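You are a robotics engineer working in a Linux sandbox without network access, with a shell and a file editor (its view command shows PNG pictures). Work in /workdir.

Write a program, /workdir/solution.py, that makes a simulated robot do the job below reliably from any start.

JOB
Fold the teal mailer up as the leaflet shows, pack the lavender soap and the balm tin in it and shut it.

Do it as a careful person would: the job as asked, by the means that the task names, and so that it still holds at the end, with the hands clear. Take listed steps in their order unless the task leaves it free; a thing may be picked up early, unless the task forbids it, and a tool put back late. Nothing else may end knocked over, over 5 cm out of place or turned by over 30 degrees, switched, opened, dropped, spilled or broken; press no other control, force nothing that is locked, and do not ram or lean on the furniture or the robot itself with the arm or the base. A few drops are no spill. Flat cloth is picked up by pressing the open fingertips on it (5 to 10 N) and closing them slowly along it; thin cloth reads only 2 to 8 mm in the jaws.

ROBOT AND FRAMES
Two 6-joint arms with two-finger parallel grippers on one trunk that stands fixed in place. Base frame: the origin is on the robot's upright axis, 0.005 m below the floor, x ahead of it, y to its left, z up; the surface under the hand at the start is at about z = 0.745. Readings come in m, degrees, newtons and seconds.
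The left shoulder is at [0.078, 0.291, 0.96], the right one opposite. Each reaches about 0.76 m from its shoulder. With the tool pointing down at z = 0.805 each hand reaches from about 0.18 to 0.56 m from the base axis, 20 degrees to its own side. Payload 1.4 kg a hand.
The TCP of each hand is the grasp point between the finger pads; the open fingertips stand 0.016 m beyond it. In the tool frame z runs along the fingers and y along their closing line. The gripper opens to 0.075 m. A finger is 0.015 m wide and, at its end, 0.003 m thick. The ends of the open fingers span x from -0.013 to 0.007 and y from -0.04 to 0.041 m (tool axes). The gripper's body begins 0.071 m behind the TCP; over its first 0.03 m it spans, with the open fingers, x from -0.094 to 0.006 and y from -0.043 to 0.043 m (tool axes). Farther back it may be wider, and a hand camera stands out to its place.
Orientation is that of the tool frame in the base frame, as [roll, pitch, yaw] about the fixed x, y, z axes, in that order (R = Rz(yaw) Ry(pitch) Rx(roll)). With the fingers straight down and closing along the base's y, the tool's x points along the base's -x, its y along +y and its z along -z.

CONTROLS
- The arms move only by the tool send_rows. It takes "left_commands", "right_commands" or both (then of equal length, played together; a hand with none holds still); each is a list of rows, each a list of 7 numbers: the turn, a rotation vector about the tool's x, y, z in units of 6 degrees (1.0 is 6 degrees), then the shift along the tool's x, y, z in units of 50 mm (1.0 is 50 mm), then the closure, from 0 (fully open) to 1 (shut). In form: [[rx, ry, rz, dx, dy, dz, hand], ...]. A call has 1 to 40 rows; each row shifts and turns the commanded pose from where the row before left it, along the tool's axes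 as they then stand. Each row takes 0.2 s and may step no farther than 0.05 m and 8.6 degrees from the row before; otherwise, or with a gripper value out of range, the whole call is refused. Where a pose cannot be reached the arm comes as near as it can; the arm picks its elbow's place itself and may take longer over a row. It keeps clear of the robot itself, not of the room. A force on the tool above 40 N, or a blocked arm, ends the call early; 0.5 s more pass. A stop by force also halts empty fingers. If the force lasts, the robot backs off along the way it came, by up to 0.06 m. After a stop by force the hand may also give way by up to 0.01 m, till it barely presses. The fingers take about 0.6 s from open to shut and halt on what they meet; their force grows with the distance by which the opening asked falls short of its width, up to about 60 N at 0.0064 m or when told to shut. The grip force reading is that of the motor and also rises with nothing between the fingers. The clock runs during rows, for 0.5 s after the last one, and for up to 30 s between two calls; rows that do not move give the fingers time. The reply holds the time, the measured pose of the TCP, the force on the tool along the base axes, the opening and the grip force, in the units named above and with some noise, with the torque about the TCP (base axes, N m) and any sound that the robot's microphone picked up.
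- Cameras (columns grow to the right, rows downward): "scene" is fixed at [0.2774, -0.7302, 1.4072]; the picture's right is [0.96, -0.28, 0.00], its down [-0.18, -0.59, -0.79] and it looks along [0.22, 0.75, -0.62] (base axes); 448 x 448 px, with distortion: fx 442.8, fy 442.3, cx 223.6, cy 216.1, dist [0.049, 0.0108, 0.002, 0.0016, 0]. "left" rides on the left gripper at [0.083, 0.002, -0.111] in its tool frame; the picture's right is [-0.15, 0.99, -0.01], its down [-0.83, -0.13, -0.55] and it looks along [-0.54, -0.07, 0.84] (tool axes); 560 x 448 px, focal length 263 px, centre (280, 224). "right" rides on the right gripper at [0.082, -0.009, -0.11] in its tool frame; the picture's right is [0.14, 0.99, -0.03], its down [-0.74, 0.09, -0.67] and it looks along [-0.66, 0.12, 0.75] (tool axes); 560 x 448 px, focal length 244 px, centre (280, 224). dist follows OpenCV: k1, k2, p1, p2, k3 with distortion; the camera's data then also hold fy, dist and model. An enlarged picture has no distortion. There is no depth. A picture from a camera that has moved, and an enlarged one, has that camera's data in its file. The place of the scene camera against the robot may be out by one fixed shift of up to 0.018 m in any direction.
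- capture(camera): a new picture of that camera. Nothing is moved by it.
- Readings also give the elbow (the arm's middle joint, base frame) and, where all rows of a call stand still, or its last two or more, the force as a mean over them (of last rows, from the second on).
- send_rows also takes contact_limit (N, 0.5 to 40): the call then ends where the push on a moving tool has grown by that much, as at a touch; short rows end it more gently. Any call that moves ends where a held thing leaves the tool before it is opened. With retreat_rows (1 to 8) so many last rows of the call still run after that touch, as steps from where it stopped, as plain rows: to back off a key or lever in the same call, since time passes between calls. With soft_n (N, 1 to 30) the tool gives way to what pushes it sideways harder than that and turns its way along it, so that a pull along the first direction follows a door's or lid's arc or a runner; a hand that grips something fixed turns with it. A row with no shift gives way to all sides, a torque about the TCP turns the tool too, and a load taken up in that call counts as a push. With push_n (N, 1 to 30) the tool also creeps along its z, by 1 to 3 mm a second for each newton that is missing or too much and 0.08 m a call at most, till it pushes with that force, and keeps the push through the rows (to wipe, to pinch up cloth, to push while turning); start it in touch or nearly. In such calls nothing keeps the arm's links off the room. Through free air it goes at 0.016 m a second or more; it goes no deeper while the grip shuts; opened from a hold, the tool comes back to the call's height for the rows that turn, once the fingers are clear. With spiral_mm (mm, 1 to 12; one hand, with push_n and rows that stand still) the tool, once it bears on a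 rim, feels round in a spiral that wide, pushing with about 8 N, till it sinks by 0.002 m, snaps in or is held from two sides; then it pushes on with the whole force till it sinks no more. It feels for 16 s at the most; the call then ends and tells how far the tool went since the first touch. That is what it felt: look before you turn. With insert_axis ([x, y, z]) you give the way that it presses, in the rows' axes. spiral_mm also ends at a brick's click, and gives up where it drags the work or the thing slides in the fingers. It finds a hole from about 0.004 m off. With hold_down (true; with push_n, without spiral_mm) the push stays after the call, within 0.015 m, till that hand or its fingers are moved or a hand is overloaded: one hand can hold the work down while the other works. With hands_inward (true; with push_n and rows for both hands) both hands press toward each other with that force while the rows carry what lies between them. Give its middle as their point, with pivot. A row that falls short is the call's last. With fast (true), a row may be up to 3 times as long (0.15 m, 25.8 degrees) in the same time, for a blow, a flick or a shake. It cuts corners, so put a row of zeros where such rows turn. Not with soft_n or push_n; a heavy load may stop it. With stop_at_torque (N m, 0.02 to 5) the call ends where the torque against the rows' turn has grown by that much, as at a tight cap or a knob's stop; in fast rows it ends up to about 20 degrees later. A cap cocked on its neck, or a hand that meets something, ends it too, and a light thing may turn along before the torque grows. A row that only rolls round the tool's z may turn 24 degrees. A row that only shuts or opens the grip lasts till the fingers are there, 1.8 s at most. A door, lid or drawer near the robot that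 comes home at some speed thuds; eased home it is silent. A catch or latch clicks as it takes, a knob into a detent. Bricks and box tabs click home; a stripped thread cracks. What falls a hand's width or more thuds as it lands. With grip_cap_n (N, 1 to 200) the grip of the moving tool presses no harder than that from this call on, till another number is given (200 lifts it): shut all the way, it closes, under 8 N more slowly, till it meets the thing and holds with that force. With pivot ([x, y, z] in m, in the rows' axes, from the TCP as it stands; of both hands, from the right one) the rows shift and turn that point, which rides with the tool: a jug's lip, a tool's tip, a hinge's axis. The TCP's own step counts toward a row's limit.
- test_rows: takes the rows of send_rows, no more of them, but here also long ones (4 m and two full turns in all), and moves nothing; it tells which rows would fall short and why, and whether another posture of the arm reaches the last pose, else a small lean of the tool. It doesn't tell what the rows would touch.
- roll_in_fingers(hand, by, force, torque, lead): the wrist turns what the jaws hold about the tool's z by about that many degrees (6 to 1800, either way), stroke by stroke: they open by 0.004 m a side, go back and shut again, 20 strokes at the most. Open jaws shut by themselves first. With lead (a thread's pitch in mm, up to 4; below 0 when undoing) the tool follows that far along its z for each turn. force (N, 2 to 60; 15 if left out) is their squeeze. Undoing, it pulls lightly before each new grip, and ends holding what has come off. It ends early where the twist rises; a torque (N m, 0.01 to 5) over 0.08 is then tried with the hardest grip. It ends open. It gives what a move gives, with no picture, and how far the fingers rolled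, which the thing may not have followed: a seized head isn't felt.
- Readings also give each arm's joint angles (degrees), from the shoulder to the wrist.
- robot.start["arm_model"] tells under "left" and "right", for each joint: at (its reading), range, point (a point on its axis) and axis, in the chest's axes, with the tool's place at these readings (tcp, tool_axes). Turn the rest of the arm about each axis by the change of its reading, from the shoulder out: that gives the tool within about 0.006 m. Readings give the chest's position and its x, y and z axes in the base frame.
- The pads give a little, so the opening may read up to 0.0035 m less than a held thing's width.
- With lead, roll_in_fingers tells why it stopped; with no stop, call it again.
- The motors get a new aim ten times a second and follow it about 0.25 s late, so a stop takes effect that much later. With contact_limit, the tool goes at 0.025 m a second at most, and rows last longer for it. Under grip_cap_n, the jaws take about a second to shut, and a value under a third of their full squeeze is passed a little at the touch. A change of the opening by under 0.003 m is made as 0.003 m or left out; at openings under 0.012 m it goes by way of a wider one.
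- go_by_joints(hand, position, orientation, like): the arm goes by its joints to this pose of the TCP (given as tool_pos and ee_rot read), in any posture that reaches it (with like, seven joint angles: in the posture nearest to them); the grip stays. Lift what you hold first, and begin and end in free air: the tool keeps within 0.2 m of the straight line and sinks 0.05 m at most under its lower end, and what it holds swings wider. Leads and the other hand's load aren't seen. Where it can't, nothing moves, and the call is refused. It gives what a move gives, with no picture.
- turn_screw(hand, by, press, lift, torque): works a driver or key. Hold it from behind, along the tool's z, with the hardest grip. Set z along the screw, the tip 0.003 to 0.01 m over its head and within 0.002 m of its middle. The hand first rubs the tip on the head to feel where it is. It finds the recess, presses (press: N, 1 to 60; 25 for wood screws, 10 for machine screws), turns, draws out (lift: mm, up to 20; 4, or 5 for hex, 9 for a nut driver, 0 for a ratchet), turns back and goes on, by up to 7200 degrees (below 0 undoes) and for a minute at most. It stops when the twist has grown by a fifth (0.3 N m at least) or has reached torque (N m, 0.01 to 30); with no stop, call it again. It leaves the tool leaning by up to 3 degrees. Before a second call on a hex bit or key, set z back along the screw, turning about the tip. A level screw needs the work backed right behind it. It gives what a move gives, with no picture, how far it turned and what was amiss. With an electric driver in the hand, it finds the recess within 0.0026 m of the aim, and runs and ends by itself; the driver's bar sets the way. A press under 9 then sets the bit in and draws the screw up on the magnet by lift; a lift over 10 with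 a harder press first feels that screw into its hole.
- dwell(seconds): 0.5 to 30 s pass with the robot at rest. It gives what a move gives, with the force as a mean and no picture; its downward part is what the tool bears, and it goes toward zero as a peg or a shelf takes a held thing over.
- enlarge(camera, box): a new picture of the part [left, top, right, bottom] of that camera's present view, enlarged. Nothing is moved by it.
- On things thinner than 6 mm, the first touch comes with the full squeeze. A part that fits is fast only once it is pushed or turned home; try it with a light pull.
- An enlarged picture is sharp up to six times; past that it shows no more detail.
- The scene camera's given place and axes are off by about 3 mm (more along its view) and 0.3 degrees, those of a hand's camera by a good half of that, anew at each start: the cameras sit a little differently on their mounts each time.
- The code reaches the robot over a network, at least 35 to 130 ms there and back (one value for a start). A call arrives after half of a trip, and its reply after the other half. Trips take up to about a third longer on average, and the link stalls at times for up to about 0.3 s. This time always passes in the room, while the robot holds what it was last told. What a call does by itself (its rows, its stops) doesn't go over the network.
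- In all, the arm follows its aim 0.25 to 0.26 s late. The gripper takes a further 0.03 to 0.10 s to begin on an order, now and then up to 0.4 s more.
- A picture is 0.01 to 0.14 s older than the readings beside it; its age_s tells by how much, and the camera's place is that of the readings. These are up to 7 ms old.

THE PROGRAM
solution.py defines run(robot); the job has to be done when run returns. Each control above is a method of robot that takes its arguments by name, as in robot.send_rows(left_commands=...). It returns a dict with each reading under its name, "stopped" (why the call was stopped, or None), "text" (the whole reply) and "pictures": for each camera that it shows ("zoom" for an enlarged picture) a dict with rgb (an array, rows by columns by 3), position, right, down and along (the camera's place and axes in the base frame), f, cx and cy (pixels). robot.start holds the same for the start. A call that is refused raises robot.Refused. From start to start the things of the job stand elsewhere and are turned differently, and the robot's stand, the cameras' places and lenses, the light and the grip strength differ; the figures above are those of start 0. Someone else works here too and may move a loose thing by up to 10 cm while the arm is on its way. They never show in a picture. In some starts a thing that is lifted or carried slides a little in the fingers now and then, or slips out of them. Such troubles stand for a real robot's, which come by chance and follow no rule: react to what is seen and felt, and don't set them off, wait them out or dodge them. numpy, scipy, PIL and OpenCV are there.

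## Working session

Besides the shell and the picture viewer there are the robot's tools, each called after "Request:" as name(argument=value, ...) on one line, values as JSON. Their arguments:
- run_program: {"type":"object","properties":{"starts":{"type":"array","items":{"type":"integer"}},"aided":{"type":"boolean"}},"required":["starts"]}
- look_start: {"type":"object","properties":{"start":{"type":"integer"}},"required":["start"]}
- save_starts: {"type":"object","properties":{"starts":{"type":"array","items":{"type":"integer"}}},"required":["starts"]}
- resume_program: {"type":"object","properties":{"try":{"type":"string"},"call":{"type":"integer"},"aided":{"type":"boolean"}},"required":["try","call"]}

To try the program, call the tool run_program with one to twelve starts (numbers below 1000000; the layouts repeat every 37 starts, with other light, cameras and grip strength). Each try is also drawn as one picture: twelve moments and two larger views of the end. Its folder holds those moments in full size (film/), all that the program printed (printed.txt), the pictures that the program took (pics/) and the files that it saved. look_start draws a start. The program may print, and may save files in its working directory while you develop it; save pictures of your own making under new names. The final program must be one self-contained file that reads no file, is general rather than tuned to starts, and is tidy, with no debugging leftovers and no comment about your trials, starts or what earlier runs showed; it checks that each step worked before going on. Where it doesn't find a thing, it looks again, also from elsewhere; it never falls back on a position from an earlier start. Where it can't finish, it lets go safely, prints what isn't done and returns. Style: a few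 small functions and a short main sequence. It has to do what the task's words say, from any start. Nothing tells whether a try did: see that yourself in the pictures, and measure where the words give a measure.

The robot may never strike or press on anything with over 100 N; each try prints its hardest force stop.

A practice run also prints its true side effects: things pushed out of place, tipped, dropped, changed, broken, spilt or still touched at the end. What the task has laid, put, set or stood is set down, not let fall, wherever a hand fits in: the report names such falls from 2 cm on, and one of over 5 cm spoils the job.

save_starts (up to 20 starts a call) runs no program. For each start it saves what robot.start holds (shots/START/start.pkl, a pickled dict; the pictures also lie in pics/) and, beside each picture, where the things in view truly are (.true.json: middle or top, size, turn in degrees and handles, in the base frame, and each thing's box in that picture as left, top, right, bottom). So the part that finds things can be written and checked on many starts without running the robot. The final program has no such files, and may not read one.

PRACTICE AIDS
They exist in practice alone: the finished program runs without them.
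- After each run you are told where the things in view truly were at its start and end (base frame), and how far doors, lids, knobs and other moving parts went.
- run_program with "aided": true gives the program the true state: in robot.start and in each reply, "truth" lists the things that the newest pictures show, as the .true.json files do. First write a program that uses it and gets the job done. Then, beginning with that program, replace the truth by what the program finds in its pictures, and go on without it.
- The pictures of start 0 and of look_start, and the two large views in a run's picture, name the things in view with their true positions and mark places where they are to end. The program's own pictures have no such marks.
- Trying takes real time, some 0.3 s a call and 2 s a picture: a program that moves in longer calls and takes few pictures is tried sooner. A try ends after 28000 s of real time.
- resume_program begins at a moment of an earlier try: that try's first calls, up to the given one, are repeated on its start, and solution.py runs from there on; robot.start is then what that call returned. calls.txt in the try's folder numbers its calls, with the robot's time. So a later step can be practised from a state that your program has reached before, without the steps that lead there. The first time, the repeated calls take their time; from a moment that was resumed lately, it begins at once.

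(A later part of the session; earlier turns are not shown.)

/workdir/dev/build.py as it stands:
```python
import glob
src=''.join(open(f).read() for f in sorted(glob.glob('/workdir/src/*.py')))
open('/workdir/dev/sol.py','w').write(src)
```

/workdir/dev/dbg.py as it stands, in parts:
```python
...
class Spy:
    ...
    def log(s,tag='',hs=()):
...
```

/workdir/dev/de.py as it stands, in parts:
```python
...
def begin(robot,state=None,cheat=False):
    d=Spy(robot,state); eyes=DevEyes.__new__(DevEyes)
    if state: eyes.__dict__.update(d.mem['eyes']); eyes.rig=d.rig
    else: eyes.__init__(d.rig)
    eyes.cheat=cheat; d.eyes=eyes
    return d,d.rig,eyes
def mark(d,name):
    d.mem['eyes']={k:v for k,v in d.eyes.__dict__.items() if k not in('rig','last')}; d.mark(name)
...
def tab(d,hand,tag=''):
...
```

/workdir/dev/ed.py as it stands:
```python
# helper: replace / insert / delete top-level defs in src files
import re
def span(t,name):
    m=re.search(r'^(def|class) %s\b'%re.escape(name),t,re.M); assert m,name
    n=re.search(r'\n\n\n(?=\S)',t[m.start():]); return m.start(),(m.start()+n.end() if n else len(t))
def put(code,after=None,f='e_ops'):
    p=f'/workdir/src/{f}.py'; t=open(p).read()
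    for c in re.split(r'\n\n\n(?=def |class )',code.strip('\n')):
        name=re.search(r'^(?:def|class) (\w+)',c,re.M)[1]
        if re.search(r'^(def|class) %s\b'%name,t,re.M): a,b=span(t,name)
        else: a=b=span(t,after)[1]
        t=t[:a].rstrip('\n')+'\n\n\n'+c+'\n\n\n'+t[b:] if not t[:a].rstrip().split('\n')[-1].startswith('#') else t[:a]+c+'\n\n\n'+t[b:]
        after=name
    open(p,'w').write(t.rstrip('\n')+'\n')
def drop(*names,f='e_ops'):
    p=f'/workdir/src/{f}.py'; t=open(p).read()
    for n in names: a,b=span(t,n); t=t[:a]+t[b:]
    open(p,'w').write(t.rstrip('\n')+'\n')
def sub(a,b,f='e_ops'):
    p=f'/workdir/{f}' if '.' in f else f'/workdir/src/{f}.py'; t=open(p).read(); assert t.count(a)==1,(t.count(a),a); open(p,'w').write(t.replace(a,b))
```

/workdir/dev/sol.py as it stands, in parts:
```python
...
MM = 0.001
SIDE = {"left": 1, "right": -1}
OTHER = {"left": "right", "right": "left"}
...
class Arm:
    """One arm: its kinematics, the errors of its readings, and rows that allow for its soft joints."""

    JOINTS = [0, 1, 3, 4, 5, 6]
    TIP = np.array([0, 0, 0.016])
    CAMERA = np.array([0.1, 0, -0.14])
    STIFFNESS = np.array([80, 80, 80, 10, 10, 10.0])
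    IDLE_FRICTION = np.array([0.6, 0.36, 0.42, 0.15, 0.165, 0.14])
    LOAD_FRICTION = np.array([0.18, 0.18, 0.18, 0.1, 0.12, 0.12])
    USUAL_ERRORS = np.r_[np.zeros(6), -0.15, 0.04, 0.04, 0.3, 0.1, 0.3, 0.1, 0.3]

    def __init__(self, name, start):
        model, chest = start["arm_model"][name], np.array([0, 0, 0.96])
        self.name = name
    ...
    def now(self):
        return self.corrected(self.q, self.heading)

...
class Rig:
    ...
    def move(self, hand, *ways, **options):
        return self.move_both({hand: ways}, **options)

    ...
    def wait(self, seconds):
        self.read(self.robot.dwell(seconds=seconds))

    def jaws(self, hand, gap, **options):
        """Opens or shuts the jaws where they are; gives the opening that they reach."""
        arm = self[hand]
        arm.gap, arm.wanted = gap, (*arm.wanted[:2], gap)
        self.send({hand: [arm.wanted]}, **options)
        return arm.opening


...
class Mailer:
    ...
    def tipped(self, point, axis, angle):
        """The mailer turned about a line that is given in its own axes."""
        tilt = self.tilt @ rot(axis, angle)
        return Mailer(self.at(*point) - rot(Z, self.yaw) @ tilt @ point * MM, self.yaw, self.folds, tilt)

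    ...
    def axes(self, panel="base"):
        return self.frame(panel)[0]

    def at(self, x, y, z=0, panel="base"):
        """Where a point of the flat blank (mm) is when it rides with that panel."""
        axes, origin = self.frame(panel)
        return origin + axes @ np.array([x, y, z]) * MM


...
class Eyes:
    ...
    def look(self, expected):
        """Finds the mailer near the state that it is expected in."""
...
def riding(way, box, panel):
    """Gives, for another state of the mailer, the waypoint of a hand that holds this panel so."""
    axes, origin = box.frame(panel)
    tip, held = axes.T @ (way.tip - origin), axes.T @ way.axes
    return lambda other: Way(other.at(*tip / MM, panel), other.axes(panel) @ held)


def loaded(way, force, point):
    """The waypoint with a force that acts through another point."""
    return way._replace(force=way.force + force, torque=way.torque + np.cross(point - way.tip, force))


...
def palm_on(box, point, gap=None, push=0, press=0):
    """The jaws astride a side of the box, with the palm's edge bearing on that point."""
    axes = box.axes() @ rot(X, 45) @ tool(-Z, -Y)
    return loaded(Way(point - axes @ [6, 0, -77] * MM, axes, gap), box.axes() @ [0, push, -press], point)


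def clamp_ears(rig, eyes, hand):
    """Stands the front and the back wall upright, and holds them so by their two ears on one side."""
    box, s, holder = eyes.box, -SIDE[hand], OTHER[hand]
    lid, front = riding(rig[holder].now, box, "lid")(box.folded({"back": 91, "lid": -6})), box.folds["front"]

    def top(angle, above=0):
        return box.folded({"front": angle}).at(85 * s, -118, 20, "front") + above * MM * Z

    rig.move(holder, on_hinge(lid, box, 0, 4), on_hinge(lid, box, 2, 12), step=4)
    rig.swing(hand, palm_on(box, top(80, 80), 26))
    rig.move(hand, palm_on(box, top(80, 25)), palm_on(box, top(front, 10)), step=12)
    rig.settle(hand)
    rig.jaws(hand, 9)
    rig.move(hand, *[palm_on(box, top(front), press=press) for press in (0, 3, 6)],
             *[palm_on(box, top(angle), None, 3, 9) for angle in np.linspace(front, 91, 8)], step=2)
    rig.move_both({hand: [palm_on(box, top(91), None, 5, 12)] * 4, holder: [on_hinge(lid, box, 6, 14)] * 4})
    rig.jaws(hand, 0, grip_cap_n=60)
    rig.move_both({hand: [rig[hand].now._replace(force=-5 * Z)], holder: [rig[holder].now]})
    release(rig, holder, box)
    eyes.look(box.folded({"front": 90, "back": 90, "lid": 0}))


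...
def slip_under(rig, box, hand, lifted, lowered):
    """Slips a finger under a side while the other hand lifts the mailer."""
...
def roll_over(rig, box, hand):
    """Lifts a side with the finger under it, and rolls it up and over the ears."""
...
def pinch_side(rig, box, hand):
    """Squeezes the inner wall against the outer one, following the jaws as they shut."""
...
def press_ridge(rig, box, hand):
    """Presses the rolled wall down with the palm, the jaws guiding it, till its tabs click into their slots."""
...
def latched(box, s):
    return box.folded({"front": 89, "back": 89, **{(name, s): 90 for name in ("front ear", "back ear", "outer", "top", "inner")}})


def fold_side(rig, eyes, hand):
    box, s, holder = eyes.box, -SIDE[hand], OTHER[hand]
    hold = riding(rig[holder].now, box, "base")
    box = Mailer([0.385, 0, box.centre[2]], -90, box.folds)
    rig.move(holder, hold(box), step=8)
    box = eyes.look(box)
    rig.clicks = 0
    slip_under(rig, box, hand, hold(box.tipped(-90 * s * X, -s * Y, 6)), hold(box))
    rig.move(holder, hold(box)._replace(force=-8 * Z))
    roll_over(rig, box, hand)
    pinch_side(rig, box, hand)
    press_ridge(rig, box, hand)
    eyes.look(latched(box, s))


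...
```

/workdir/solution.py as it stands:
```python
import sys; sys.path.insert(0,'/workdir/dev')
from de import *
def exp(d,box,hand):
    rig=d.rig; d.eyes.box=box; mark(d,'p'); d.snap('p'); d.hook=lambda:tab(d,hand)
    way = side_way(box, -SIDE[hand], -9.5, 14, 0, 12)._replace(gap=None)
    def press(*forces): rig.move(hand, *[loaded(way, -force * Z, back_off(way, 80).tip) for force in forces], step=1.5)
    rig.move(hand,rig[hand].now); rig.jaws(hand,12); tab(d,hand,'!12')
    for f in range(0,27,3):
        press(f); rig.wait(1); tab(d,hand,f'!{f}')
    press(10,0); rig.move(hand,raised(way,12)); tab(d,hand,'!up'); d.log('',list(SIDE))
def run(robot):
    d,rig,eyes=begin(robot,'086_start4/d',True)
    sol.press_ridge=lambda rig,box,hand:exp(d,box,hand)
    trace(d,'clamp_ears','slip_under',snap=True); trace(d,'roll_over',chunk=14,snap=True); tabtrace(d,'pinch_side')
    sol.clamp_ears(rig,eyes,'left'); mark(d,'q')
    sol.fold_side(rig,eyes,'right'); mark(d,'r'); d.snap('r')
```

View /workdir/tmp/sheet0.png

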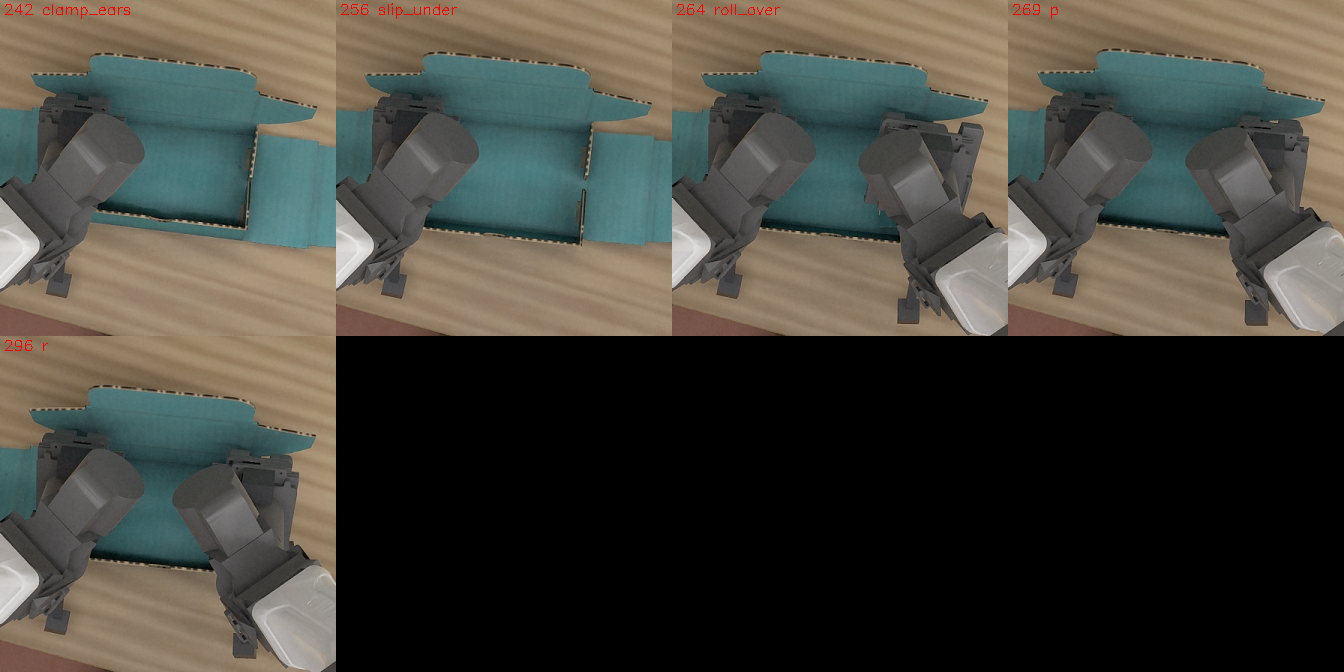

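```bash
cd /workdir && PYTHONPATH=dev python3 - <<'E'
from ed import *
sub('    CAMERA = ','    PALM = np.array([0.006, 0, -0.077])\n    CAMERA = ','b_arm')
sub('axes @ [6, 0, -77] * MM','axes @ Arm.PALM')
sub('at(85 * s, -118, 20, "front")','at(85 * s, -118, 15, "front")')
sub('[rig[hand].now._replace(force=-5 * Z)], holder','[bearing(rig[hand].now, 12)], holder')
put('''
def bearing(way, press):
    return loaded(way, -press * Z, way.tip + way.axes @ Arm.PALM)
''','palm_on')
put('''
def fold_side(rig, eyes, hand):
    box, s, holder = eyes.box, -SIDE[hand], OTHER[hand]
    hold = riding(rig[holder].now, box, "base")
    rig.clicks = 0
    slip_under(rig, box, hand, bearing(hold(box.tipped(-90 * s * X, -s * Y, 6)), 12), bearing(hold(box), 12))
    roll_over(rig, box, hand)
    pinch_side(rig, box, hand)
    press_ridge(rig, box, hand)
    eyes.look(latched(box, s))
''')
E
python3 dev/build.py; sed -i "s/trace(d,'clamp_ears','slip_under',snap=True)/trace(d,'slip_under',snap=True)/" solution.py
```

```text
(no output)
```

Request:
resume_program(try="086_start4", call=218, aided=true)

```text
start 4: the program ran to its end; ended at 390 s after 69 calls; force stops 0; side effects: gift left back ear is still touched; gift right side is still touched; gift right inner is still touched; gift left front ear is still touched; picture: runs/091_start4/film.png
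truly, at the start (base frame, m): teal mailer middle [0.373, -0.005, 0.741], turned 58.0 degrees; lavender soap middle [0.335, -0.278, 0.75], turned 53.0 degrees; teal mailer inside top [0.369, -0.003, 0.742], turned 58.0 degrees; balm tin middle [0.356, 0.276, 0.749], turned -57.0 degrees; teal mailer right back ear middle [0.357, 0.134, 0.741], turned to 0.0 degrees (shut 90.0, open 0.0); teal mailer left front ear middle [0.388, -0.145, 0.741], turned to -0.0 degrees (shut 90.0, open 0.0); teal mailer left wall top middle [0.289, -0.138, 0.741], turned to 0.0 degrees (shut 90.0, open 0.0); teal mailer left inner wall middle [0.27, -0.168, 0.741], turned to 0.0 degrees (shut 90.0, open 0.0); teal mailer left outer wall middle [0.308, -0.108, 0.741], turned to -0.0 degrees (shut 90.0, open 0.0); teal mailer right lid wing middle [0.277, 0.174, 0.741], turned to 0.0 degrees (shut 90.0, open 0.0); teal mailer right outer wall middle [0.437, 0.097, 0.741], turned to -0.0 degrees (shut 90.0, open 0.0); teal mailer right wall top middle [0.456, 0.127, 0.741], turned to 0.0 degrees (shut 90.0, open 0.0); teal mailer right inner wall middle [0.475, 0.157, 0.741], turned to 0.0 degrees (shut 90.0, open 0.0); teal mailer back wall middle [0.297, 0.042, 0.741], turned to -0.0 degrees (shut 90.0, open 0.0); teal mailer lid middle [0.223, 0.089, 0.741], turned to -0.0 degrees (shut 90.0, open 0.0); teal mailer front wall middle [0.448, -0.053, 0.741], turned to 0.0 degrees (shut 90.0, open 0.0)
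truly, at the end (base frame, m): teal mailer middle [0.384, -0.002, 0.741], turned -90.0 degrees; lavender soap middle [0.462, -0.372, 0.75], turned 0.0 degrees; teal mailer inside top [0.388, -0.002, 0.742], turned -90.0 degrees; balm tin middle [0.464, 0.38, 0.749], turned -58.0 degrees; teal mailer right outer wall middle [0.384, -0.09, 0.773], turned to 90.0 degrees (shut 90.0, open 0.0); teal mailer right inner wall middle [0.384, -0.083, 0.777], turned to 112.3 degrees (shut 90.0, open 0.0); teal mailer left back ear middle [0.415, 0.083, 0.771], turned to 89.9 degrees (shut 90.0, open 0.0); teal mailer right wall top middle [0.384, -0.087, 0.807], turned to 65.3 degrees (shut 90.0, open 0.0); teal mailer right front ear middle [0.353, -0.087, 0.772], turned to 89.6 degrees (shut 90.0, open 0.0); teal mailer left outer wall middle [0.385, 0.119, 0.741], turned to 0.7 degrees (shut 90.0, open 0.0); teal mailer left front ear middle [0.353, 0.083, 0.772], turned to 90.1 degrees (shut 90.0, open 0.0); teal mailer left wall top middle [0.385, 0.155, 0.742], turned to 0.0 degrees (shut 90.0, open 0.0); teal mailer back wall middle [0.44, -0.002, 0.773], turned to 91.3 degrees (shut 90.0, open 0.0); teal mailer right lid wing middle [0.442, -0.103, 0.861], turned to -1.5 degrees (shut 90.0, open 0.0); teal mailer left lid wing middle [0.441, 0.099, 0.861], turned to 0.0 degrees (shut 90.0, open 0.0); teal mailer front wall middle [0.328, -0.002, 0.773], turned to 90.4 degrees (shut 90.0, open 0.0)
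truly, parts that move: teal mailer right back ear turns from 90 (shut) to 0 (open) degrees: 0 at the start, 0 to 91.4 on the way, 89.6 at the end; teal mailer left front ear turns from 90 (shut) to 0 (open) degrees: -0 at the start, -0 to 90.8 on the way, 90.1 at the end; teal mailer left wall top turns from 90 (shut) to 0 (open) degrees: 0 at the start, 0 to 0 on the way, 0 at the end; teal mailer left inner wall turns from 90 (shut) to 0 (open) degrees: 0 at the start, 0 to 0 on the way, -0 at the end; teal mailer left outer wall turns from 90 (shut) to 0 (open) degrees: -0 at the start, -0 to 5.5 on the way, 0.7 at the end; teal mailer right lid wing turns from 90 (shut) to 0 (open) degrees: 0 at the start, -7.8 to 0.4 on the way, -1.5 at the end; teal mailer right outer wall turns from 90 (shut) to 0 (open) degrees: -0 at the start, -0 to 90.6 on the way, 90 at the end; teal mailer right wall top turns from 90 (shut) to 0 (open) degrees: 0 at the start, 0 to 69.6 on the way, 65.3 at the end
```

```bash
cd /workdir && dev/lg 1
```

```text
=== 091_start4
[241] clamp_ears box[383 -2 741] y-90 F92 B92 L-3 | d[ 0. 0.8 -0. ] dy0.1 F86/92 <q 241>
> slip_under
[242] . box[383 -2 749] y-90 t5 l[-84 29 -4] e[0 0 0] f[0 -2 13] g2.0 F92 B92 L-3 o-5
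[243] . box[383 -2 749] y-90 t5 r[261 21 51] e[-1 -5 -5] f[0 0 0] g0.0 F92 B92 L-3 o-5
[244] . box[384 -2 749] y-90 t5 r[246 19 -10] e[-1 -6 -3] f[1 0 0] g0.0 F92 B92 L-3 o-5
[245] . box[384 -2 749] y-90 t5 r[247 26 -8] e[0 1 -1] f[0 0 -1] g0.0 F92 B92 L-3 o-6
[246] . box[384 -2 749] y-90 t5 r[246 26 -5] e[-1 0 1] f[-1 2 -1] g0.0 F92 B92 L-3 o-6
[247] . box[384 -2 749] y-90 t5 r[246 25 -7] e[0 0 0] f[0 1 -2] g0.0 F92 B92 L-3 o-6
[248] . box[384 -2 749] y-90 t5 r[211 25 -11] e[4 -1 -2] f[2 2 -1] g0.0 F92 B92 L-3 o-6
[249] . box[384 -2 742] y-90 t1 l[-83 27 2] e[0 0 0] f[-2 -1 12] g2.0 F92 B92 L-3 o+8 t+4 i+3
[250] . box[384 -2 741] y-90 l[-83 27 3] e[0 0 0] f[-2 -4 13] g2.0 F92 B92 L-3 o+9 t+4 i+4
> roll_over
[252] . box[384 -2 741] y-90 r[132 28 100] e[35 0 12] f[1 -1 0] g0.0 F92 B92 L-3 o+67 t+6 i+6
[253] . box[384 -2 741] y-90 r[79 33 101] e[-18 5 14] f[1 0 2] g35.4 F92 B92 L-6 t+18 i+24 w+-8
[254] . box[384 -2 741] y-90 r[97 33 92] e[0 5 4] f[0 0 2] g74.8 F92 B92 L-6 t+18 i+24 w+-8
[255] . box[384 -2 741] y-90 r[71 32 51] e[-2 4 30] f[1 1 4] g62.3 F92 B92 L-11 t+19 i+79 w+-3
[256] . box[384 -2 741] y-90 r[77 22 15] e[4 -6 -6] f[3 -2 6] g42.9 F90 B92 L-11 t+20 i+127 w+-2
[258] pinch tab 81.5,3.0 o90.6 t53 F90 B91 g8.8/58N tip[86 17 19] f[-2 2 4]
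[259] pinch tab 82.0,2.5 o90.4 t58 F90 B91 g8.4/58N tip[88 17 18] f[1 -3 7] <p 259>
[262] tab 79.5,2.7 o90.4 t57 F90 B91 g12.3/1N tip[87 17 18] f[0 0 3]
[262] !12 tab 79.5,2.7 o90.4 t57 F90 B91 g12.3/1N tip[87 17 18] f[0 0 3]
[263] tab 79.1,2.0 o90.4 t64 F90 B91 g11.9/2N tip[87 21 19] f[3 -8 11]
[264] !0 tab 78.9,1.9 o90.4 t64 F90 B91 g11.9/2N tip[86 21 19] f[3 -7 11]
[266] !3 tab 79.1,1.8 o90.3 t65 F90 B91 g11.9/2N tip[87 21 18] f[2 -7 12]
[268] !6 tab 79.0,1.7 o90.2 t67 F90 B91 g11.9/2N tip[87 21 18] f[3 -7 16]
[270] !9 tab 79.2,1.5 o90.1 t68 F90 B91 g11.9/1N tip[87 20 17] f[2 -5 18]
[272] !12 tab 79.3,1.4 o89.9 t69 F90 B91 g11.9/2N tip[87 20 17] f[3 -6 23]
[274] !15 tab 79.4,1.4 o89.8 t70 F90 B91 g11.9/2N tip[88 20 16] f[2 -5 24]
[276] !18 tab 79.3,1.4 o89.8 t70 F90 B91 g11.9/2N tip[88 19 16] f[3 -5 26]
[278] !21 tab 79.3,1.4 o89.8 t70 F90 B91 g11.9/2N tip[89 18 14] f[1 -4 27]
[280] !24 tab 79.3,1.4 o89.8 t70 F90 B91 g11.9/2N tip[90 17 11] f[2 -3 28]
[282] tab 79.4,1.4 o89.8 t70 F90 B91 g11.9/2N tip[87 22 19] f[3 -9 15]
[283] tab 79.8,1.8 o90.0 t66 F90 B91 g11.7/1N tip[87 22 22] f[0 0 -2]
[283] !up tab 79.8,1.8 o90.0 t66 F90 B91 g11.7/1N tip[87 22 22] f[0 0 -2]
[283] box[384 -2 741] y-90 l[-84 29 4] e[0 1 0] f[-3 -5 18] g2.2 r[90 26 17] e[2 -1 -4] f[0 0 -2] g11.7 F90 B91 L-11 t+66 i+112 w+-2
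[286] fold_side box[384 -2 741] y-90 F90 B91 L-11 t+65 i+112 w+-2 | d[-2.2 1.8 -0. ] dy0.2 L-2/-11 t+90/65 i+90/112 <r 286>
```

```bash
cd /workdir
cat > solution.py <<'E'
import sys; sys.path.insert(0,'/workdir/dev')
from de import *
def run(robot):
    d,rig,eyes=begin(robot,'091_start4/p',True); box=eyes.box; hand='right'; s=1
    top=box.at(84*s,-36,67)
    rig.move(hand,rig[hand].now); rig.move(hand,palm_on(box,top+5*MM*Z),step=2); tab(d,hand,'!up')
    for g in (9,9.8,10.5):
        rig.jaws(hand,14); rig.jaws(hand,g); tab(d,hand,f'!gap{g}')
        for f in (0,4,8,12,15,18,21,24,27):
            rig.move(hand,palm_on(box,top,press=f),step=1.5); rig.wait(1); tab(d,hand,f'!{f}')
        rig.move(hand,*[palm_on(box,top,press=f) for f in (20,10,0)],palm_on(box,top+8*MM*Z)); tab(d,hand,'!up')
        if rig.clicks: break
    d.log('',list(SIDE)); mark(d,'r')
E
```

```text
(no output)
```

Request:
resume_program(try="091_start4", call=259, aided=true)

```text
start 4: the program ran to its end; ended at 449 s after 72 calls; force stops 0; side effects: gift left back ear is still touched; gift right side is still touched; gift right inner is still touched; gift left front ear is still touched; picture: runs/092_start4/film.png
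truly, at the start (base frame, m): teal mailer middle [0.373, -0.005, 0.741], turned 58.0 degrees; lavender soap middle [0.335, -0.278, 0.75], turned 53.0 degrees; teal mailer inside top [0.369, -0.003, 0.742], turned 58.0 degrees; balm tin middle [0.356, 0.276, 0.749], turned -57.0 degrees; teal mailer right back ear middle [0.357, 0.134, 0.741], turned to 0.0 degrees (shut 90.0, open 0.0); teal mailer left front ear middle [0.388, -0.145, 0.741], turned to -0.0 degrees (shut 90.0, open 0.0); teal mailer left wall top middle [0.289, -0.138, 0.741], turned to 0.0 degrees (shut 90.0, open 0.0); teal mailer left inner wall middle [0.27, -0.168, 0.741], turned to 0.0 degrees (shut 90.0, open 0.0); teal mailer left outer wall middle [0.308, -0.108, 0.741], turned to -0.0 degrees (shut 90.0, open 0.0); teal mailer right lid wing middle [0.277, 0.174, 0.741], turned to 0.0 degrees (shut 90.0, open 0.0); teal mailer right outer wall middle [0.437, 0.097, 0.741], turned to -0.0 degrees (shut 90.0, open 0.0); teal mailer right wall top middle [0.456, 0.127, 0.741], turned to 0.0 degrees (shut 90.0, open 0.0); teal mailer right inner wall middle [0.475, 0.157, 0.741], turned to 0.0 degrees (shut 90.0, open 0.0); teal mailer back wall middle [0.297, 0.042, 0.741], turned to -0.0 degrees (shut 90.0, open 0.0); teal mailer lid middle [0.223, 0.089, 0.741], turned to -0.0 degrees (shut 90.0, open 0.0); teal mailer front wall middle [0.448, -0.053, 0.741], turned to 0.0 degrees (shut 90.0, open 0.0)
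truly, at the end (base frame, m): teal mailer middle [0.383, -0.003, 0.741], turned -91.0 degrees; lavender soap middle [0.462, -0.372, 0.75], turned 0.0 degrees; teal mailer inside top [0.387, -0.003, 0.742], turned -91.0 degrees; balm tin middle [0.464, 0.38, 0.749], turned -58.0 degrees; teal mailer right outer wall middle [0.382, -0.091, 0.773], turned to 90.0 degrees (shut 90.0, open 0.0); teal mailer right inner wall middle [0.382, -0.084, 0.776], turned to 111.4 degrees (shut 90.0, open 0.0); teal mailer left back ear middle [0.415, 0.082, 0.771], turned to 90.5 degrees (shut 90.0, open 0.0); teal mailer right back ear middle [0.413, -0.088, 0.771], turned to 89.6 degrees (shut 90.0, open 0.0); teal mailer right wall top middle [0.382, -0.088, 0.807], turned to 67.2 degrees (shut 90.0, open 0.0); teal mailer right front ear middle [0.351, -0.087, 0.772], turned to 89.6 degrees (shut 90.0, open 0.0); teal mailer left outer wall middle [0.385, 0.118, 0.741], turned to 0.7 degrees (shut 90.0, open 0.0); teal mailer left front ear middle [0.353, 0.082, 0.772], turned to 91.5 degrees (shut 90.0, open 0.0); teal mailer left wall top middle [0.386, 0.154, 0.742], turned to 0.0 degrees (shut 90.0, open 0.0); teal mailer back wall middle [0.439, -0.003, 0.773], turned to 91.3 degrees (shut 90.0, open 0.0); teal mailer right lid wing middle [0.439, -0.105, 0.861], turned to -1.5 degrees (shut 90.0, open 0.0); teal mailer left lid wing middle [0.442, 0.097, 0.861], turned to 0.0 degrees (shut 90.0, open 0.0)
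truly, parts that move: teal mailer right back ear turns from 90 (shut) to 0 (open) degrees: 0 at the start, 0 to 91.4 on the way, 89.6 at the end; teal mailer left front ear turns from 90 (shut) to 0 (open) degrees: -0 at the start, -0 to 91.6 on the way, 91.5 at the end; teal mailer left wall top turns from 90 (shut) to 0 (open) degrees: 0 at the start, 0 to 0 on the way, 0 at the end; teal mailer left inner wall turns from 90 (shut) to 0 (open) degrees: 0 at the start, 0 to 0 on the way, -0 at the end; teal mailer left outer wall turns from 90 (shut) to 0 (open) degrees: -0 at the start, -0 to 5.5 on the way, 0.7 at the end; teal mailer right lid wing turns from 90 (shut) to 0 (open) degrees: 0 at the start, -7.8 to 0.4 on the way, -1.5 at the end; teal mailer right outer wall turns from 90 (shut) to 0 (open) degrees: -0 at the start, -0 to 90.6 on the way, 90 at the end; teal mailer right wall top turns from 90 (shut) to 0 (open) degrees: 0 at the start, 0 to 70.1 on the way, 67.2 at the end
```

```bash
cd /workdir && dev/lg 1
```

```text
=== 092_start4
[265] !up tab 82.0,2.5 o90.4 t58 F91 B91 g8.1/58N tip[87 18 20] f[0 -1 2]
[267] !gap9 tab 81.2,2.7 o90.5 t56 F90 B91 g9.2/11N tip[86 22 22] f[2 -1 1]
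 # 268 {'stopped': 'stopped in row 2 (right hand): the held thing left the tool; the commanded pose is now the measured one'}
[272] !0 tab 82.0,2.3 o90.4 t60 F90 B91 g8.8/8N tip[87 22 22] f[1 -4 7]
[274] !4 tab 82.0,2.2 o90.4 t61 F90 B91 g9.0/9N tip[87 22 21] f[2 -5 11]
[276] !8 tab 82.1,2.2 o90.4 t61 F90 B91 g9.0/9N tip[87 22 20] f[2 -4 13]
[278] !12 tab 82.0,2.2 o90.4 t61 F90 B91 g9.0/9N tip[88 21 19] f[2 -2 16]
[280] !15 tab 82.0,2.1 o90.3 t62 F90 B91 g9.0/9N tip[88 21 19] f[1 -1 18]
[282] !18 tab 82.0,2.0 o90.3 t63 F90 B91 g9.0/9N tip[89 21 18] f[1 -2 21]
[284] !21 tab 82.0,1.9 o90.2 t64 F90 B91 g9.0/9N tip[90 18 16] f[-1 -3 23]
[286] !24 tab 82.0,1.8 o90.2 t65 F90 B91 g9.0/9N tip[91 17 14] f[-1 -2 25]
[288] !27 tab 82.0,1.6 o90.1 t67 F90 B91 g9.0/9N tip[93 16 11] f[-1 -1 26]
[289] !up tab 82.0,1.6 o90.1 t67 F90 B91 g9.0/10N tip[86 24 22] f[0 2 -3]
[291] !gap9.8 tab 82.0,2.1 o90.3 t62 F90 B91 g8.8/19N tip[87 23 24] f[0 0 -2]
[293] !0 tab 81.4,2.1 o90.4 t62 F90 B91 g9.7/2N tip[87 23 20] f[1 -4 7]
[295] !4 tab 81.6,1.9 o90.2 t64 F90 B91 g9.7/1N tip[87 23 20] f[1 -2 10]
[297] !8 tab 81.6,1.8 o90.1 t65 F90 B91 g9.7/1N tip[87 22 19] f[1 -3 14]
[299] !12 tab 81.8,1.6 o90.1 t67 F90 B91 g9.5/1N tip[87 22 18] f[1 -2 16]
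[301] !15 tab 81.7,1.5 o90.0 t68 F90 B91 g9.7/1N tip[87 21 18] f[0 -3 18]
[303] !18 tab 81.7,1.4 o90.0 t69 F90 B91 g9.7/2N tip[87 21 18] f[0 -2 20]
[305] !21 tab 81.6,1.3 o90.0 t70 F90 B91 g9.7/2N tip[90 20 16] f[1 -2 24]
[307] !24 tab 81.5,1.3 o89.9 t70 F90 B91 g9.7/2N tip[90 18 14] f[0 -1 25]
[309] !27 tab 81.5,1.3 o89.9 t70 F90 B91 g9.7/2N tip[92 16 11] f[0 -1 25]
[310] !up tab 82.0,1.4 o90.0 t69 F90 B91 g9.7/1N tip[87 23 22] f[-1 1 -3]
[312] !gap10.5 tab 80.1,1.9 o90.1 t65 F90 B91 g11.0/1N tip[86 22 23] f[0 1 -1]
[314] !0 tab 79.8,1.9 o90.2 t65 F90 B91 g11.0/2N tip[86 23 20] f[1 -4 8]
[316] !4 tab 80.1,1.5 o89.9 t68 F90 B91 g11.0/1N tip[86 23 19] f[1 -2 8]
[318] !8 tab 80.2,1.4 o89.9 t69 F90 B91 g11.0/1N tip[86 22 18] f[1 -3 12]
[320] !12 tab 80.1,1.4 o89.9 t69 F90 B91 g11.0/1N tip[87 22 18] f[1 -1 15]
[322] !15 tab 80.2,1.4 o89.9 t69 F90 B91 g11.0/2N tip[87 22 18] f[1 -1 19]
[324] !18 tab 80.2,1.4 o89.9 t69 F90 B91 g11.0/2N tip[88 21 17] f[2 -1 20]
[326] !21 tab 80.2,1.4 o89.9 t70 F90 B91 g11.0/2N tip[88 20 16] f[2 0 23]
[328] !24 tab 80.2,1.4 o89.9 t70 F90 B91 g11.0/1N tip[90 18 14] f[1 0 26]
[330] !27 tab 80.1,1.4 o89.9 t70 F90 B91 g11.0/2N tip[91 16 10] f[0 -1 26]
[331] !up tab 80.5,1.6 o90.0 t68 F90 B91 g10.8/1N tip[87 23 23] f[0 0 0]
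[331] box[383 -3 741] y-91 l[-84 28 4] e[1 1 0] f[-3 -4 18] g2.2 r[90 27 17] e[4 -1 -2] f[0 0 0] g10.8 F90 B91 L-11 t+68 i+111 w+-2 <r 331>
```

```bash
cd /workdir && grep -n -i "slot\|tab" dev/model.py | head; ls tmp | head -80; ls runs/083_start4 | head -30; for r in 055_start0 062_start0 066_start0; do echo == $r; grep -n -B6 -A3 -m1 click runs/$r/log.txt | cut -c1-220; done
```

```text
a.png
an.py
an2.py
an3.py
c1.py
cal1.pkl
fit.pkl
g.py
log.txt
m.py
rect.py
scenes.png
sheet0.png
t.py
t1.py
t1u.py
t2.py
t3.py
t4.py
top.py
a.pkl
b.pkl
c.pkl
cal106.pk
cal25.pk
calls.txt
d.pkl
film
film.png
log.txt
look0066.pk
look0116.pk
look0128.pk
look0141.pk
look0155.pk
look0167.pk
look0172.pk
look0176.pk
look0186.pk
look0198.pk
look0202.pk
look0212.pk
look0228.pk
pics
printed.txt
sheet0.png
solution.py
== 055_start0
13-[278] . box[379 -8 747] y-102 t0 r[28 -65 50] e[4 -4 -1] f[2 -2 3] g0.0 F91 B89 w+2 fe-90 be-90 o-90 t-69 i-111
14-MARK 055_start0/a call 278
15-[278] look box[379 -8 747] y-102 t0 l[-84 22 10] e[0 -2 -2] f[0 0 7] g9.0 r[28 -65 50] e[4 -4 -1] f[2 -2 3] g0.0 F91 B89 w+2 fe-90 be-90 o-90 t-69 i-111
16-[279] . box[381 -7 751] y-102 t4 l[-84 21 11] e[0 -11 -2] f[0 -3 16] g9.0 F91 B89 w+2 fe-90 be-90 o-90 t-69 i-111
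17-[280] . box[381 -7 751] y-102 t4 l[-84 20 11] e[0 -12 -2] f[1 -1 22] g9.0 F91 B89 w+2 fe-90 be-90 o-90 t-70 i-110
18-[281] . box[381 -7 751] y-102 t4 l[-85 17 8] e[-1 -14 -5] f[0 -1 26] g9.0 F91 B89 w+2 fe-90 be-90 o-90 t-72 i-108
19:   # 282 {'heard': 'click, click'}
20-[282] . box[380 -8 747] y-103 t0 l[-85 22 10] e[1 -9 -7] f[1 1 18] g11.9 F91 B88 w+2 fe-90 be-90 o-90 t-89 i-91
21-[283] . box[380 -8 747] y-103 t0 l[-83 27 14] e[2 -4 -3] f[0 -1 10] g11.9 F91 B88 w+2 fe-90 be-90 o-90 t-89 i-91
22-[284] . box[380 -8 747] y-103 t0 l[-83 26 13] e[3 -5 -4] f[0 0 13] g11.9 F91 B88 w+2 fe-90 be-90 o-90 t-89 i-91
== 062_start0
1-[279] start box[372 -8 747] y-88 t0 l[-85 26 14] e[4 -8 -3] f[0 -2 11] g9.0 r[84 21 16] e[4 -9 -10] f[0 -1 6] g8.7 F87 B84 L-4 fe+90 be+90 o+90 t+71 i+109 fe-90 be-90 o-90 t-89 i-91
2-[280] . box[372 -8 747] y-88 t0 r[85 19 14] e[5 -12 -12] f[-1 1 7] g11.6 F87 B86 L-4 fe+90 be+90 o+90 t+70 i+109 fe-90 be-90 o-90 t-89 i-91
3:   # 281 {'heard': 'click, click'}
4-[281] . box[372 -8 747] y-88 t0 r[84 20 13] e[-1 -5 0] f[-2 -2 19] g11.3 F87 B87 L-4 fe+90 be+90 o+90 t+85 i+95 fe-90 be-90 o-90 t-89 i-91
5-[282] . box[372 -8 747] y-88 t0 r[84 20 12] e[-1 -5 -1] f[-2 -3 19] g11.3 F87 B87 L-4 fe+90 be+90 o+90 t+86 i+94 fe-90 be-90 o-90 t-89 i-91
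6-[283] . box[372 -8 747] y-88 t0 r[85 21 14] e[0 -4 1] f[-2 -4 13] g11.3 F87 B87 L-4 fe+90 be+90 o+90 t+86 i+93 fe-90 be-90 o-90 t-89 i-91
== 066_start0
10-press [-1.8  0.2 20.8] 9.0 9.1 [82.3, 90.1, 68.0, 111.9]
11-w [-1.6  1.6 21.1] 9.0 9.2 [82.4, 90.0, 69.7, 110.3]
12-w [-0.9  1.6 19.9] 9.0 9.0 [82.5, 90.0, 70.8, 109.3]
13-w [-1.2  1.  20.3] 9.299999999999999 8.6 [82.6, 89.9, 71.7, 108.4]
14-8.6 [-2.6 -1.4  6.1] 9.6 6.8 [82.6, 90.2, 71.9, 108.1]
15-press [-2.9  1.2 21.7] 9.299999999999999 5.6 [82.8, 90.0, 75.9, 104.4]
16:   # 262 {'heard': 'click, click'}
17-w [-1.5 -0.1 21.6] 9.299999999999999 6.1 [87.5, 89.7, 80.2, 100.1]
18-MARK 066_start0/a call 265
```

```bash
cd /workdir && cat > solution.py <<'E'
import sys; sys.path.insert(0,'/workdir/dev')
from de import *
def run(robot):
    d,rig,eyes=begin(robot,'091_start4/p',True); box=eyes.box; hand='right'; s=1
    top=box.at(84*s,-36,67)
    def press(*fs):
        for f in fs: rig.move(hand,palm_on(box,top,press=f),step=1.5); rig.wait(1.5); tab(d,hand,f'!{f}')
    rig.move(hand,rig[hand].now); rig.jaws(hand,13); rig.move(hand,palm_on(box,top+5*MM*Z),step=2); tab(d,hand,'!up')
    press(0,8,14,4)
    rig.jaws(hand,0,grip_cap_n=5); tab(d,hand,'!cap5')
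    press(8,12,15,18,21,21,21,21)
    rig.jaws(hand,13); tab(d,hand,'!loose'); press(21,21,10,0)
    rig.move(hand,palm_on(box,top+8*MM*Z)); tab(d,hand,'!up')
    d.log('',list(SIDE)); mark(d,'r')
E
```

```text
(no output)
```

Request:
resume_program(try="091_start4", call=259, aided=true)

```text
start 4: the program ran to its end; ended at 419 s after 43 calls; force stops 0; side effects: gift left back ear is still touched; gift right inner is still touched; gift left front ear is still touched; picture: runs/093_start4/film.png
truly, at the start (base frame, m): teal mailer middle [0.373, -0.005, 0.741], turned 58.0 degrees; lavender soap middle [0.335, -0.278, 0.75], turned 53.0 degrees; teal mailer inside top [0.369, -0.003, 0.742], turned 58.0 degrees; balm tin middle [0.356, 0.276, 0.749], turned -57.0 degrees; teal mailer right back ear middle [0.357, 0.134, 0.741], turned to 0.0 degrees (shut 90.0, open 0.0); teal mailer left front ear middle [0.388, -0.145, 0.741], turned to -0.0 degrees (shut 90.0, open 0.0); teal mailer left wall top middle [0.289, -0.138, 0.741], turned to 0.0 degrees (shut 90.0, open 0.0); teal mailer left inner wall middle [0.27, -0.168, 0.741], turned to 0.0 degrees (shut 90.0, open 0.0); teal mailer left outer wall middle [0.308, -0.108, 0.741], turned to -0.0 degrees (shut 90.0, open 0.0); teal mailer right lid wing middle [0.277, 0.174, 0.741], turned to 0.0 degrees (shut 90.0, open 0.0); teal mailer right outer wall middle [0.437, 0.097, 0.741], turned to -0.0 degrees (shut 90.0, open 0.0); teal mailer right wall top middle [0.456, 0.127, 0.741], turned to 0.0 degrees (shut 90.0, open 0.0); teal mailer right inner wall middle [0.475, 0.157, 0.741], turned to 0.0 degrees (shut 90.0, open 0.0); teal mailer back wall middle [0.297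, 0.042, 0.741], turned to -0.0 degrees (shut 90.0, open 0.0); teal mailer lid middle [0.223, 0.089, 0.741], turned to -0.0 degrees (shut 90.0, open 0.0); teal mailer front wall middle [0.448, -0.053, 0.741], turned to 0.0 degrees (shut 90.0, open 0.0)
truly, at the end (base frame, m): teal mailer middle [0.384, -0.002, 0.741], turned -90.0 degrees; lavender soap middle [0.462, -0.372, 0.75], turned 0.0 degrees; teal mailer inside top [0.388, -0.002, 0.742], turned -90.0 degrees; balm tin middle [0.464, 0.38, 0.749], turned -58.0 degrees; teal mailer right outer wall middle [0.384, -0.091, 0.773], turned to 89.9 degrees (shut 90.0, open 0.0); teal mailer left back ear middle [0.415, 0.083, 0.771], turned to 90.0 degrees (shut 90.0, open 0.0); teal mailer right wall top middle [0.384, -0.087, 0.807], turned to 66.3 degrees (shut 90.0, open 0.0); teal mailer right front ear middle [0.353, -0.087, 0.772], turned to 89.5 degrees (shut 90.0, open 0.0); teal mailer left outer wall middle [0.385, 0.119, 0.741], turned to 0.7 degrees (shut 90.0, open 0.0); teal mailer left front ear middle [0.354, 0.083, 0.772], turned to 90.5 degrees (shut 90.0, open 0.0); teal mailer left wall top middle [0.385, 0.155, 0.742], turned to 0.0 degrees (shut 90.0, open 0.0); teal mailer back wall middle [0.44, -0.003, 0.773], turned to 91.3 degrees (shut 90.0, open 0.0); teal mailer right lid wing middle [0.441, -0.104, 0.861], turned to -1.5 degrees (shut 90.0, open 0.0); teal mailer left lid wing middle [0.442, 0.098, 0.861], turned to 0.0 degrees (shut 90.0, open 0.0); teal mailer front wall middle [0.328, -0.002, 0.773], turned to 90.4 degrees (shut 90.0, open 0.0); teal mailer left inner wall middle [0.385, 0.19, 0.742], turned to -0.0 degrees (shut 90.0, open 0.0)
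truly, parts that move: teal mailer right back ear turns from 90 (shut) to 0 (open) degrees: 0 at the start, 0 to 0 on the way, 0 at the end; teal mailer left front ear turns from 90 (shut) to 0 (open) degrees: -0 at the start, -0 to 90.6 on the way, 90.5 at the end; teal mailer left wall top turns from 90 (shut) to 0 (open) degrees: 0 at the start, 0 to 0 on the way, 0 at the end; teal mailer left inner wall turns from 90 (shut) to 0 (open) degrees: 0 at the start, 0 to 0 on the way, -0 at the end; teal mailer left outer wall turns from 90 (shut) to 0 (open) degrees: -0 at the start, -0 to 0.8 on the way, 0.7 at the end; teal mailer right lid wing turns from 90 (shut) to 0 (open) degrees: 0 at the start, -1.5 to 0 on the way, -1.5 at the end; teal mailer right outer wall turns from 90 (shut) to 0 (open) degrees: -0 at the start, -0 to 90.4 on the way, 89.9 at the end; teal mailer right wall top turns from 90 (shut) to 0 (open) degrees: 0 at the start, 0 to 69.7 on the way, 66.3 at the end
```

```bash
cd /workdir && dev/lg 1
```

```text
=== 093_start4
[266] !up tab 76.9,3.1 o90.3 t55 F90 B91 g13.4/1N tip[85 19 20] f[0 0 1]
[268] !0 tab 77.3,2.7 o90.4 t58 F90 B91 g13.0/1N tip[85 21 20] f[1 -3 7]
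[270] !8 tab 77.5,2.3 o90.2 t62 F90 B91 g13.0/1N tip[86 20 19] f[0 -2 13]
[272] !14 tab 77.8,1.6 o89.7 t69 F90 B91 g12.8/1N tip[86 20 17] f[1 -1 17]
[274] !4 tab 77.8,1.5 o89.7 t70 F90 B91 g13.0/0N tip[86 21 19] f[1 -2 10]
[275] !cap5 tab 82.1,1.4 o90.0 t69 F90 B91 g8.8/21N tip[87 21 19] f[4 -5 14]
[277] !8 tab 82.0,1.4 o90.0 t69 F90 B91 g8.8/21N tip[88 21 18] f[3 -3 16]
[279] !12 tab 82.0,1.4 o90.0 t69 F90 B91 g8.8/20N tip[87 20 18] f[2 -2 17]
[281] !15 tab 82.0,1.4 o90.0 t69 F90 B91 g8.8/20N tip[87 20 17] f[2 -2 18]
[283] !18 tab 82.0,1.4 o90.0 t69 F90 B91 g8.8/21N tip[88 19 17] f[2 -2 20]
[285] !21 tab 82.0,1.4 o90.0 t69 F90 B91 g8.8/20N tip[89 18 16] f[1 -3 24]
[287] !21 tab 82.0,1.4 o90.0 t69 F90 B91 g8.8/21N tip[89 18 16] f[1 -2 24]
[289] !21 tab 82.0,1.4 o90.0 t69 F90 B91 g8.8/20N tip[89 18 16] f[1 -3 24]
[291] !21 tab 82.1,1.4 o90.0 t69 F90 B91 g8.8/21N tip[89 18 16] f[2 -1 23]
[292] !loose tab 77.8,1.5 o89.7 t70 F90 B91 g13.0/0N tip[88 18 16] f[-1 -2 22]
[294] !21 tab 77.8,1.5 o89.7 t70 F90 B91 g13.0/0N tip[88 18 16] f[-1 0 23]
[296] !21 tab 77.8,1.5 o89.7 t70 F90 B91 g13.0/1N tip[88 18 16] f[0 -1 22]
[299] !10 tab 77.8,1.5 o89.7 t70 F90 B91 g13.0/0N tip[86 20 19] f[2 -3 17]
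[301] !0 tab 77.7,1.5 o89.7 t70 F90 B91 g13.0/1N tip[86 22 20] f[2 -4 11]
[302] !up tab 78.7,1.8 o89.9 t67 F90 B91 g13.0/0N tip[86 21 23] f[-1 0 -2]
[302] box[384 -2 741] y-90 l[-84 28 4] e[0 1 0] f[-2 -5 17] g2.2 r[89 25 17] e[2 -1 -2] f[-1 0 -2] g13.0 F90 B91 L-11 t+67 i+110 w+-2 <r 302>
```

```bash
cd /workdir && cat > solution.py <<'E'
import sys; sys.path.insert(0,'/workdir/dev')
from de import *
def run(robot):
    d,rig,eyes=begin(robot,'091_start4/p',True); box=eyes.box; hand='right'; s=1
    top=box.at(83*s,-34,67)
    def press(*fs):
        for f in fs: rig.move(hand,palm_on(box,top,press=f),step=1.5); rig.wait(1.5); tab(d,hand,f'!{f}')
    rig.move(hand,rig[hand].now); rig.jaws(hand,13); rig.move(hand,palm_on(box,top+5*MM*Z),step=2); tab(d,hand,'!up')
    press(0,8,14,18,22)
    for g in (9.8,9.6,9.4,9.2,9,8.8,8.5):
        rig.jaws(hand,13); rig.jaws(hand,g); tab(d,hand,f'!gap{g}'); rig.wait(2); tab(d,hand,'!'); rig.wait(6); tab(d,hand,'!')
        if rig.clicks: break
    rig.jaws(hand,13); tab(d,hand,'!loose'); press(22,10,0)
    rig.move(hand,palm_on(box,top+8*MM*Z)); tab(d,hand,'!up')
    d.log('',list(SIDE)); mark(d,'r')
E
```

```text
(no output)
```

Request:
resume_program(try="091_start4", call=259, aided=true)

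```text
start 4: the program ran to its end; ended at 498 s after 80 calls; force stops 0; side effects: gift left back ear is still touched; gift right side is still touched; gift right inner is still touched; gift left front ear is still touched; picture: runs/094_start4/film.png
truly, at the start (base frame, m): teal mailer middle [0.373, -0.005, 0.741], turned 58.0 degrees; lavender soap middle [0.335, -0.278, 0.75], turned 53.0 degrees; teal mailer inside top [0.369, -0.003, 0.742], turned 58.0 degrees; balm tin middle [0.356, 0.276, 0.749], turned -57.0 degrees; teal mailer right back ear middle [0.357, 0.134, 0.741], turned to 0.0 degrees (shut 90.0, open 0.0); teal mailer left front ear middle [0.388, -0.145, 0.741], turned to -0.0 degrees (shut 90.0, open 0.0); teal mailer left wall top middle [0.289, -0.138, 0.741], turned to 0.0 degrees (shut 90.0, open 0.0); teal mailer left inner wall middle [0.27, -0.168, 0.741], turned to 0.0 degrees (shut 90.0, open 0.0); teal mailer left outer wall middle [0.308, -0.108, 0.741], turned to -0.0 degrees (shut 90.0, open 0.0); teal mailer right lid wing middle [0.277, 0.174, 0.741], turned to 0.0 degrees (shut 90.0, open 0.0); teal mailer right outer wall middle [0.437, 0.097, 0.741], turned to -0.0 degrees (shut 90.0, open 0.0); teal mailer right wall top middle [0.456, 0.127, 0.741], turned to 0.0 degrees (shut 90.0, open 0.0); teal mailer right inner wall middle [0.475, 0.157, 0.741], turned to 0.0 degrees (shut 90.0, open 0.0); teal mailer back wall middle [0.297, 0.042, 0.741], turned to -0.0 degrees (shut 90.0, open 0.0); teal mailer lid middle [0.223, 0.089, 0.741], turned to -0.0 degrees (shut 90.0, open 0.0); teal mailer front wall middle [0.448, -0.053, 0.741], turned to 0.0 degrees (shut 90.0, open 0.0)
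truly, at the end (base frame, m): teal mailer middle [0.385, -0.001, 0.741], turned -90.0 degrees; lavender soap middle [0.462, -0.372, 0.75], turned 0.0 degrees; teal mailer inside top [0.389, -0.001, 0.742], turned -90.0 degrees; balm tin middle [0.464, 0.38, 0.749], turned -58.0 degrees; teal mailer right inner wall middle [0.385, -0.081, 0.776], turned to 109.7 degrees (shut 90.0, open 0.0); teal mailer right outer wall middle [0.385, -0.089, 0.773], turned to 89.9 degrees (shut 90.0, open 0.0); teal mailer left back ear middle [0.417, 0.084, 0.771], turned to 90.3 degrees (shut 90.0, open 0.0); teal mailer right wall top middle [0.385, -0.086, 0.807], turned to 66.7 degrees (shut 90.0, open 0.0); teal mailer right front ear middle [0.354, -0.086, 0.772], turned to 89.5 degrees (shut 90.0, open 0.0); teal mailer left outer wall middle [0.386, 0.12, 0.741], turned to 0.7 degrees (shut 90.0, open 0.0); teal mailer left front ear middle [0.355, 0.084, 0.772], turned to 91.4 degrees (shut 90.0, open 0.0); teal mailer left wall top middle [0.386, 0.156, 0.742], turned to 0.0 degrees (shut 90.0, open 0.0); teal mailer back wall middle [0.441, -0.001, 0.773], turned to 91.1 degrees (shut 90.0, open 0.0); teal mailer right lid wing middle [0.443, -0.102, 0.861], turned to -1.4 degrees (shut 90.0, open 0.0); teal mailer left lid wing middle [0.443, 0.1, 0.861], turned to 0.0 degrees (shut 90.0, open 0.0); teal mailer front wall middle [0.329, -0.001, 0.773], turned to 90.6 degrees (shut 90.0, open 0.0)
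truly, parts that move: teal mailer right back ear turns from 90 (shut) to 0 (open) degrees: 0 at the start, 0 to 0 on the way, 0 at the end; teal mailer left front ear turns from 90 (shut) to 0 (open) degrees: -0 at the start, -0 to 91.4 on the way, 91.4 at the end; teal mailer left wall top turns from 90 (shut) to 0 (open) degrees: 0 at the start, 0 to 0 on the way, 0 at the end; teal mailer left inner wall turns from 90 (shut) to 0 (open) degrees: 0 at the start, 0 to 0 on the way, 0 at the end; teal mailer left outer wall turns from 90 (shut) to 0 (open) degrees: -0 at the start, -0 to 0.8 on the way, 0.7 at the end; teal mailer right lid wing turns from 90 (shut) to 0 (open) degrees: 0 at the start, -1.5 to 0 on the way, -1.4 at the end; teal mailer right outer wall turns from 90 (shut) to 0 (open) degrees: -0 at the start, -0 to 90.4 on the way, 89.9 at the end; teal mailer right wall top turns from 90 (shut) to 0 (open) degrees: 0 at the start, 0 to 71 on the way, 66.7 at the end
```

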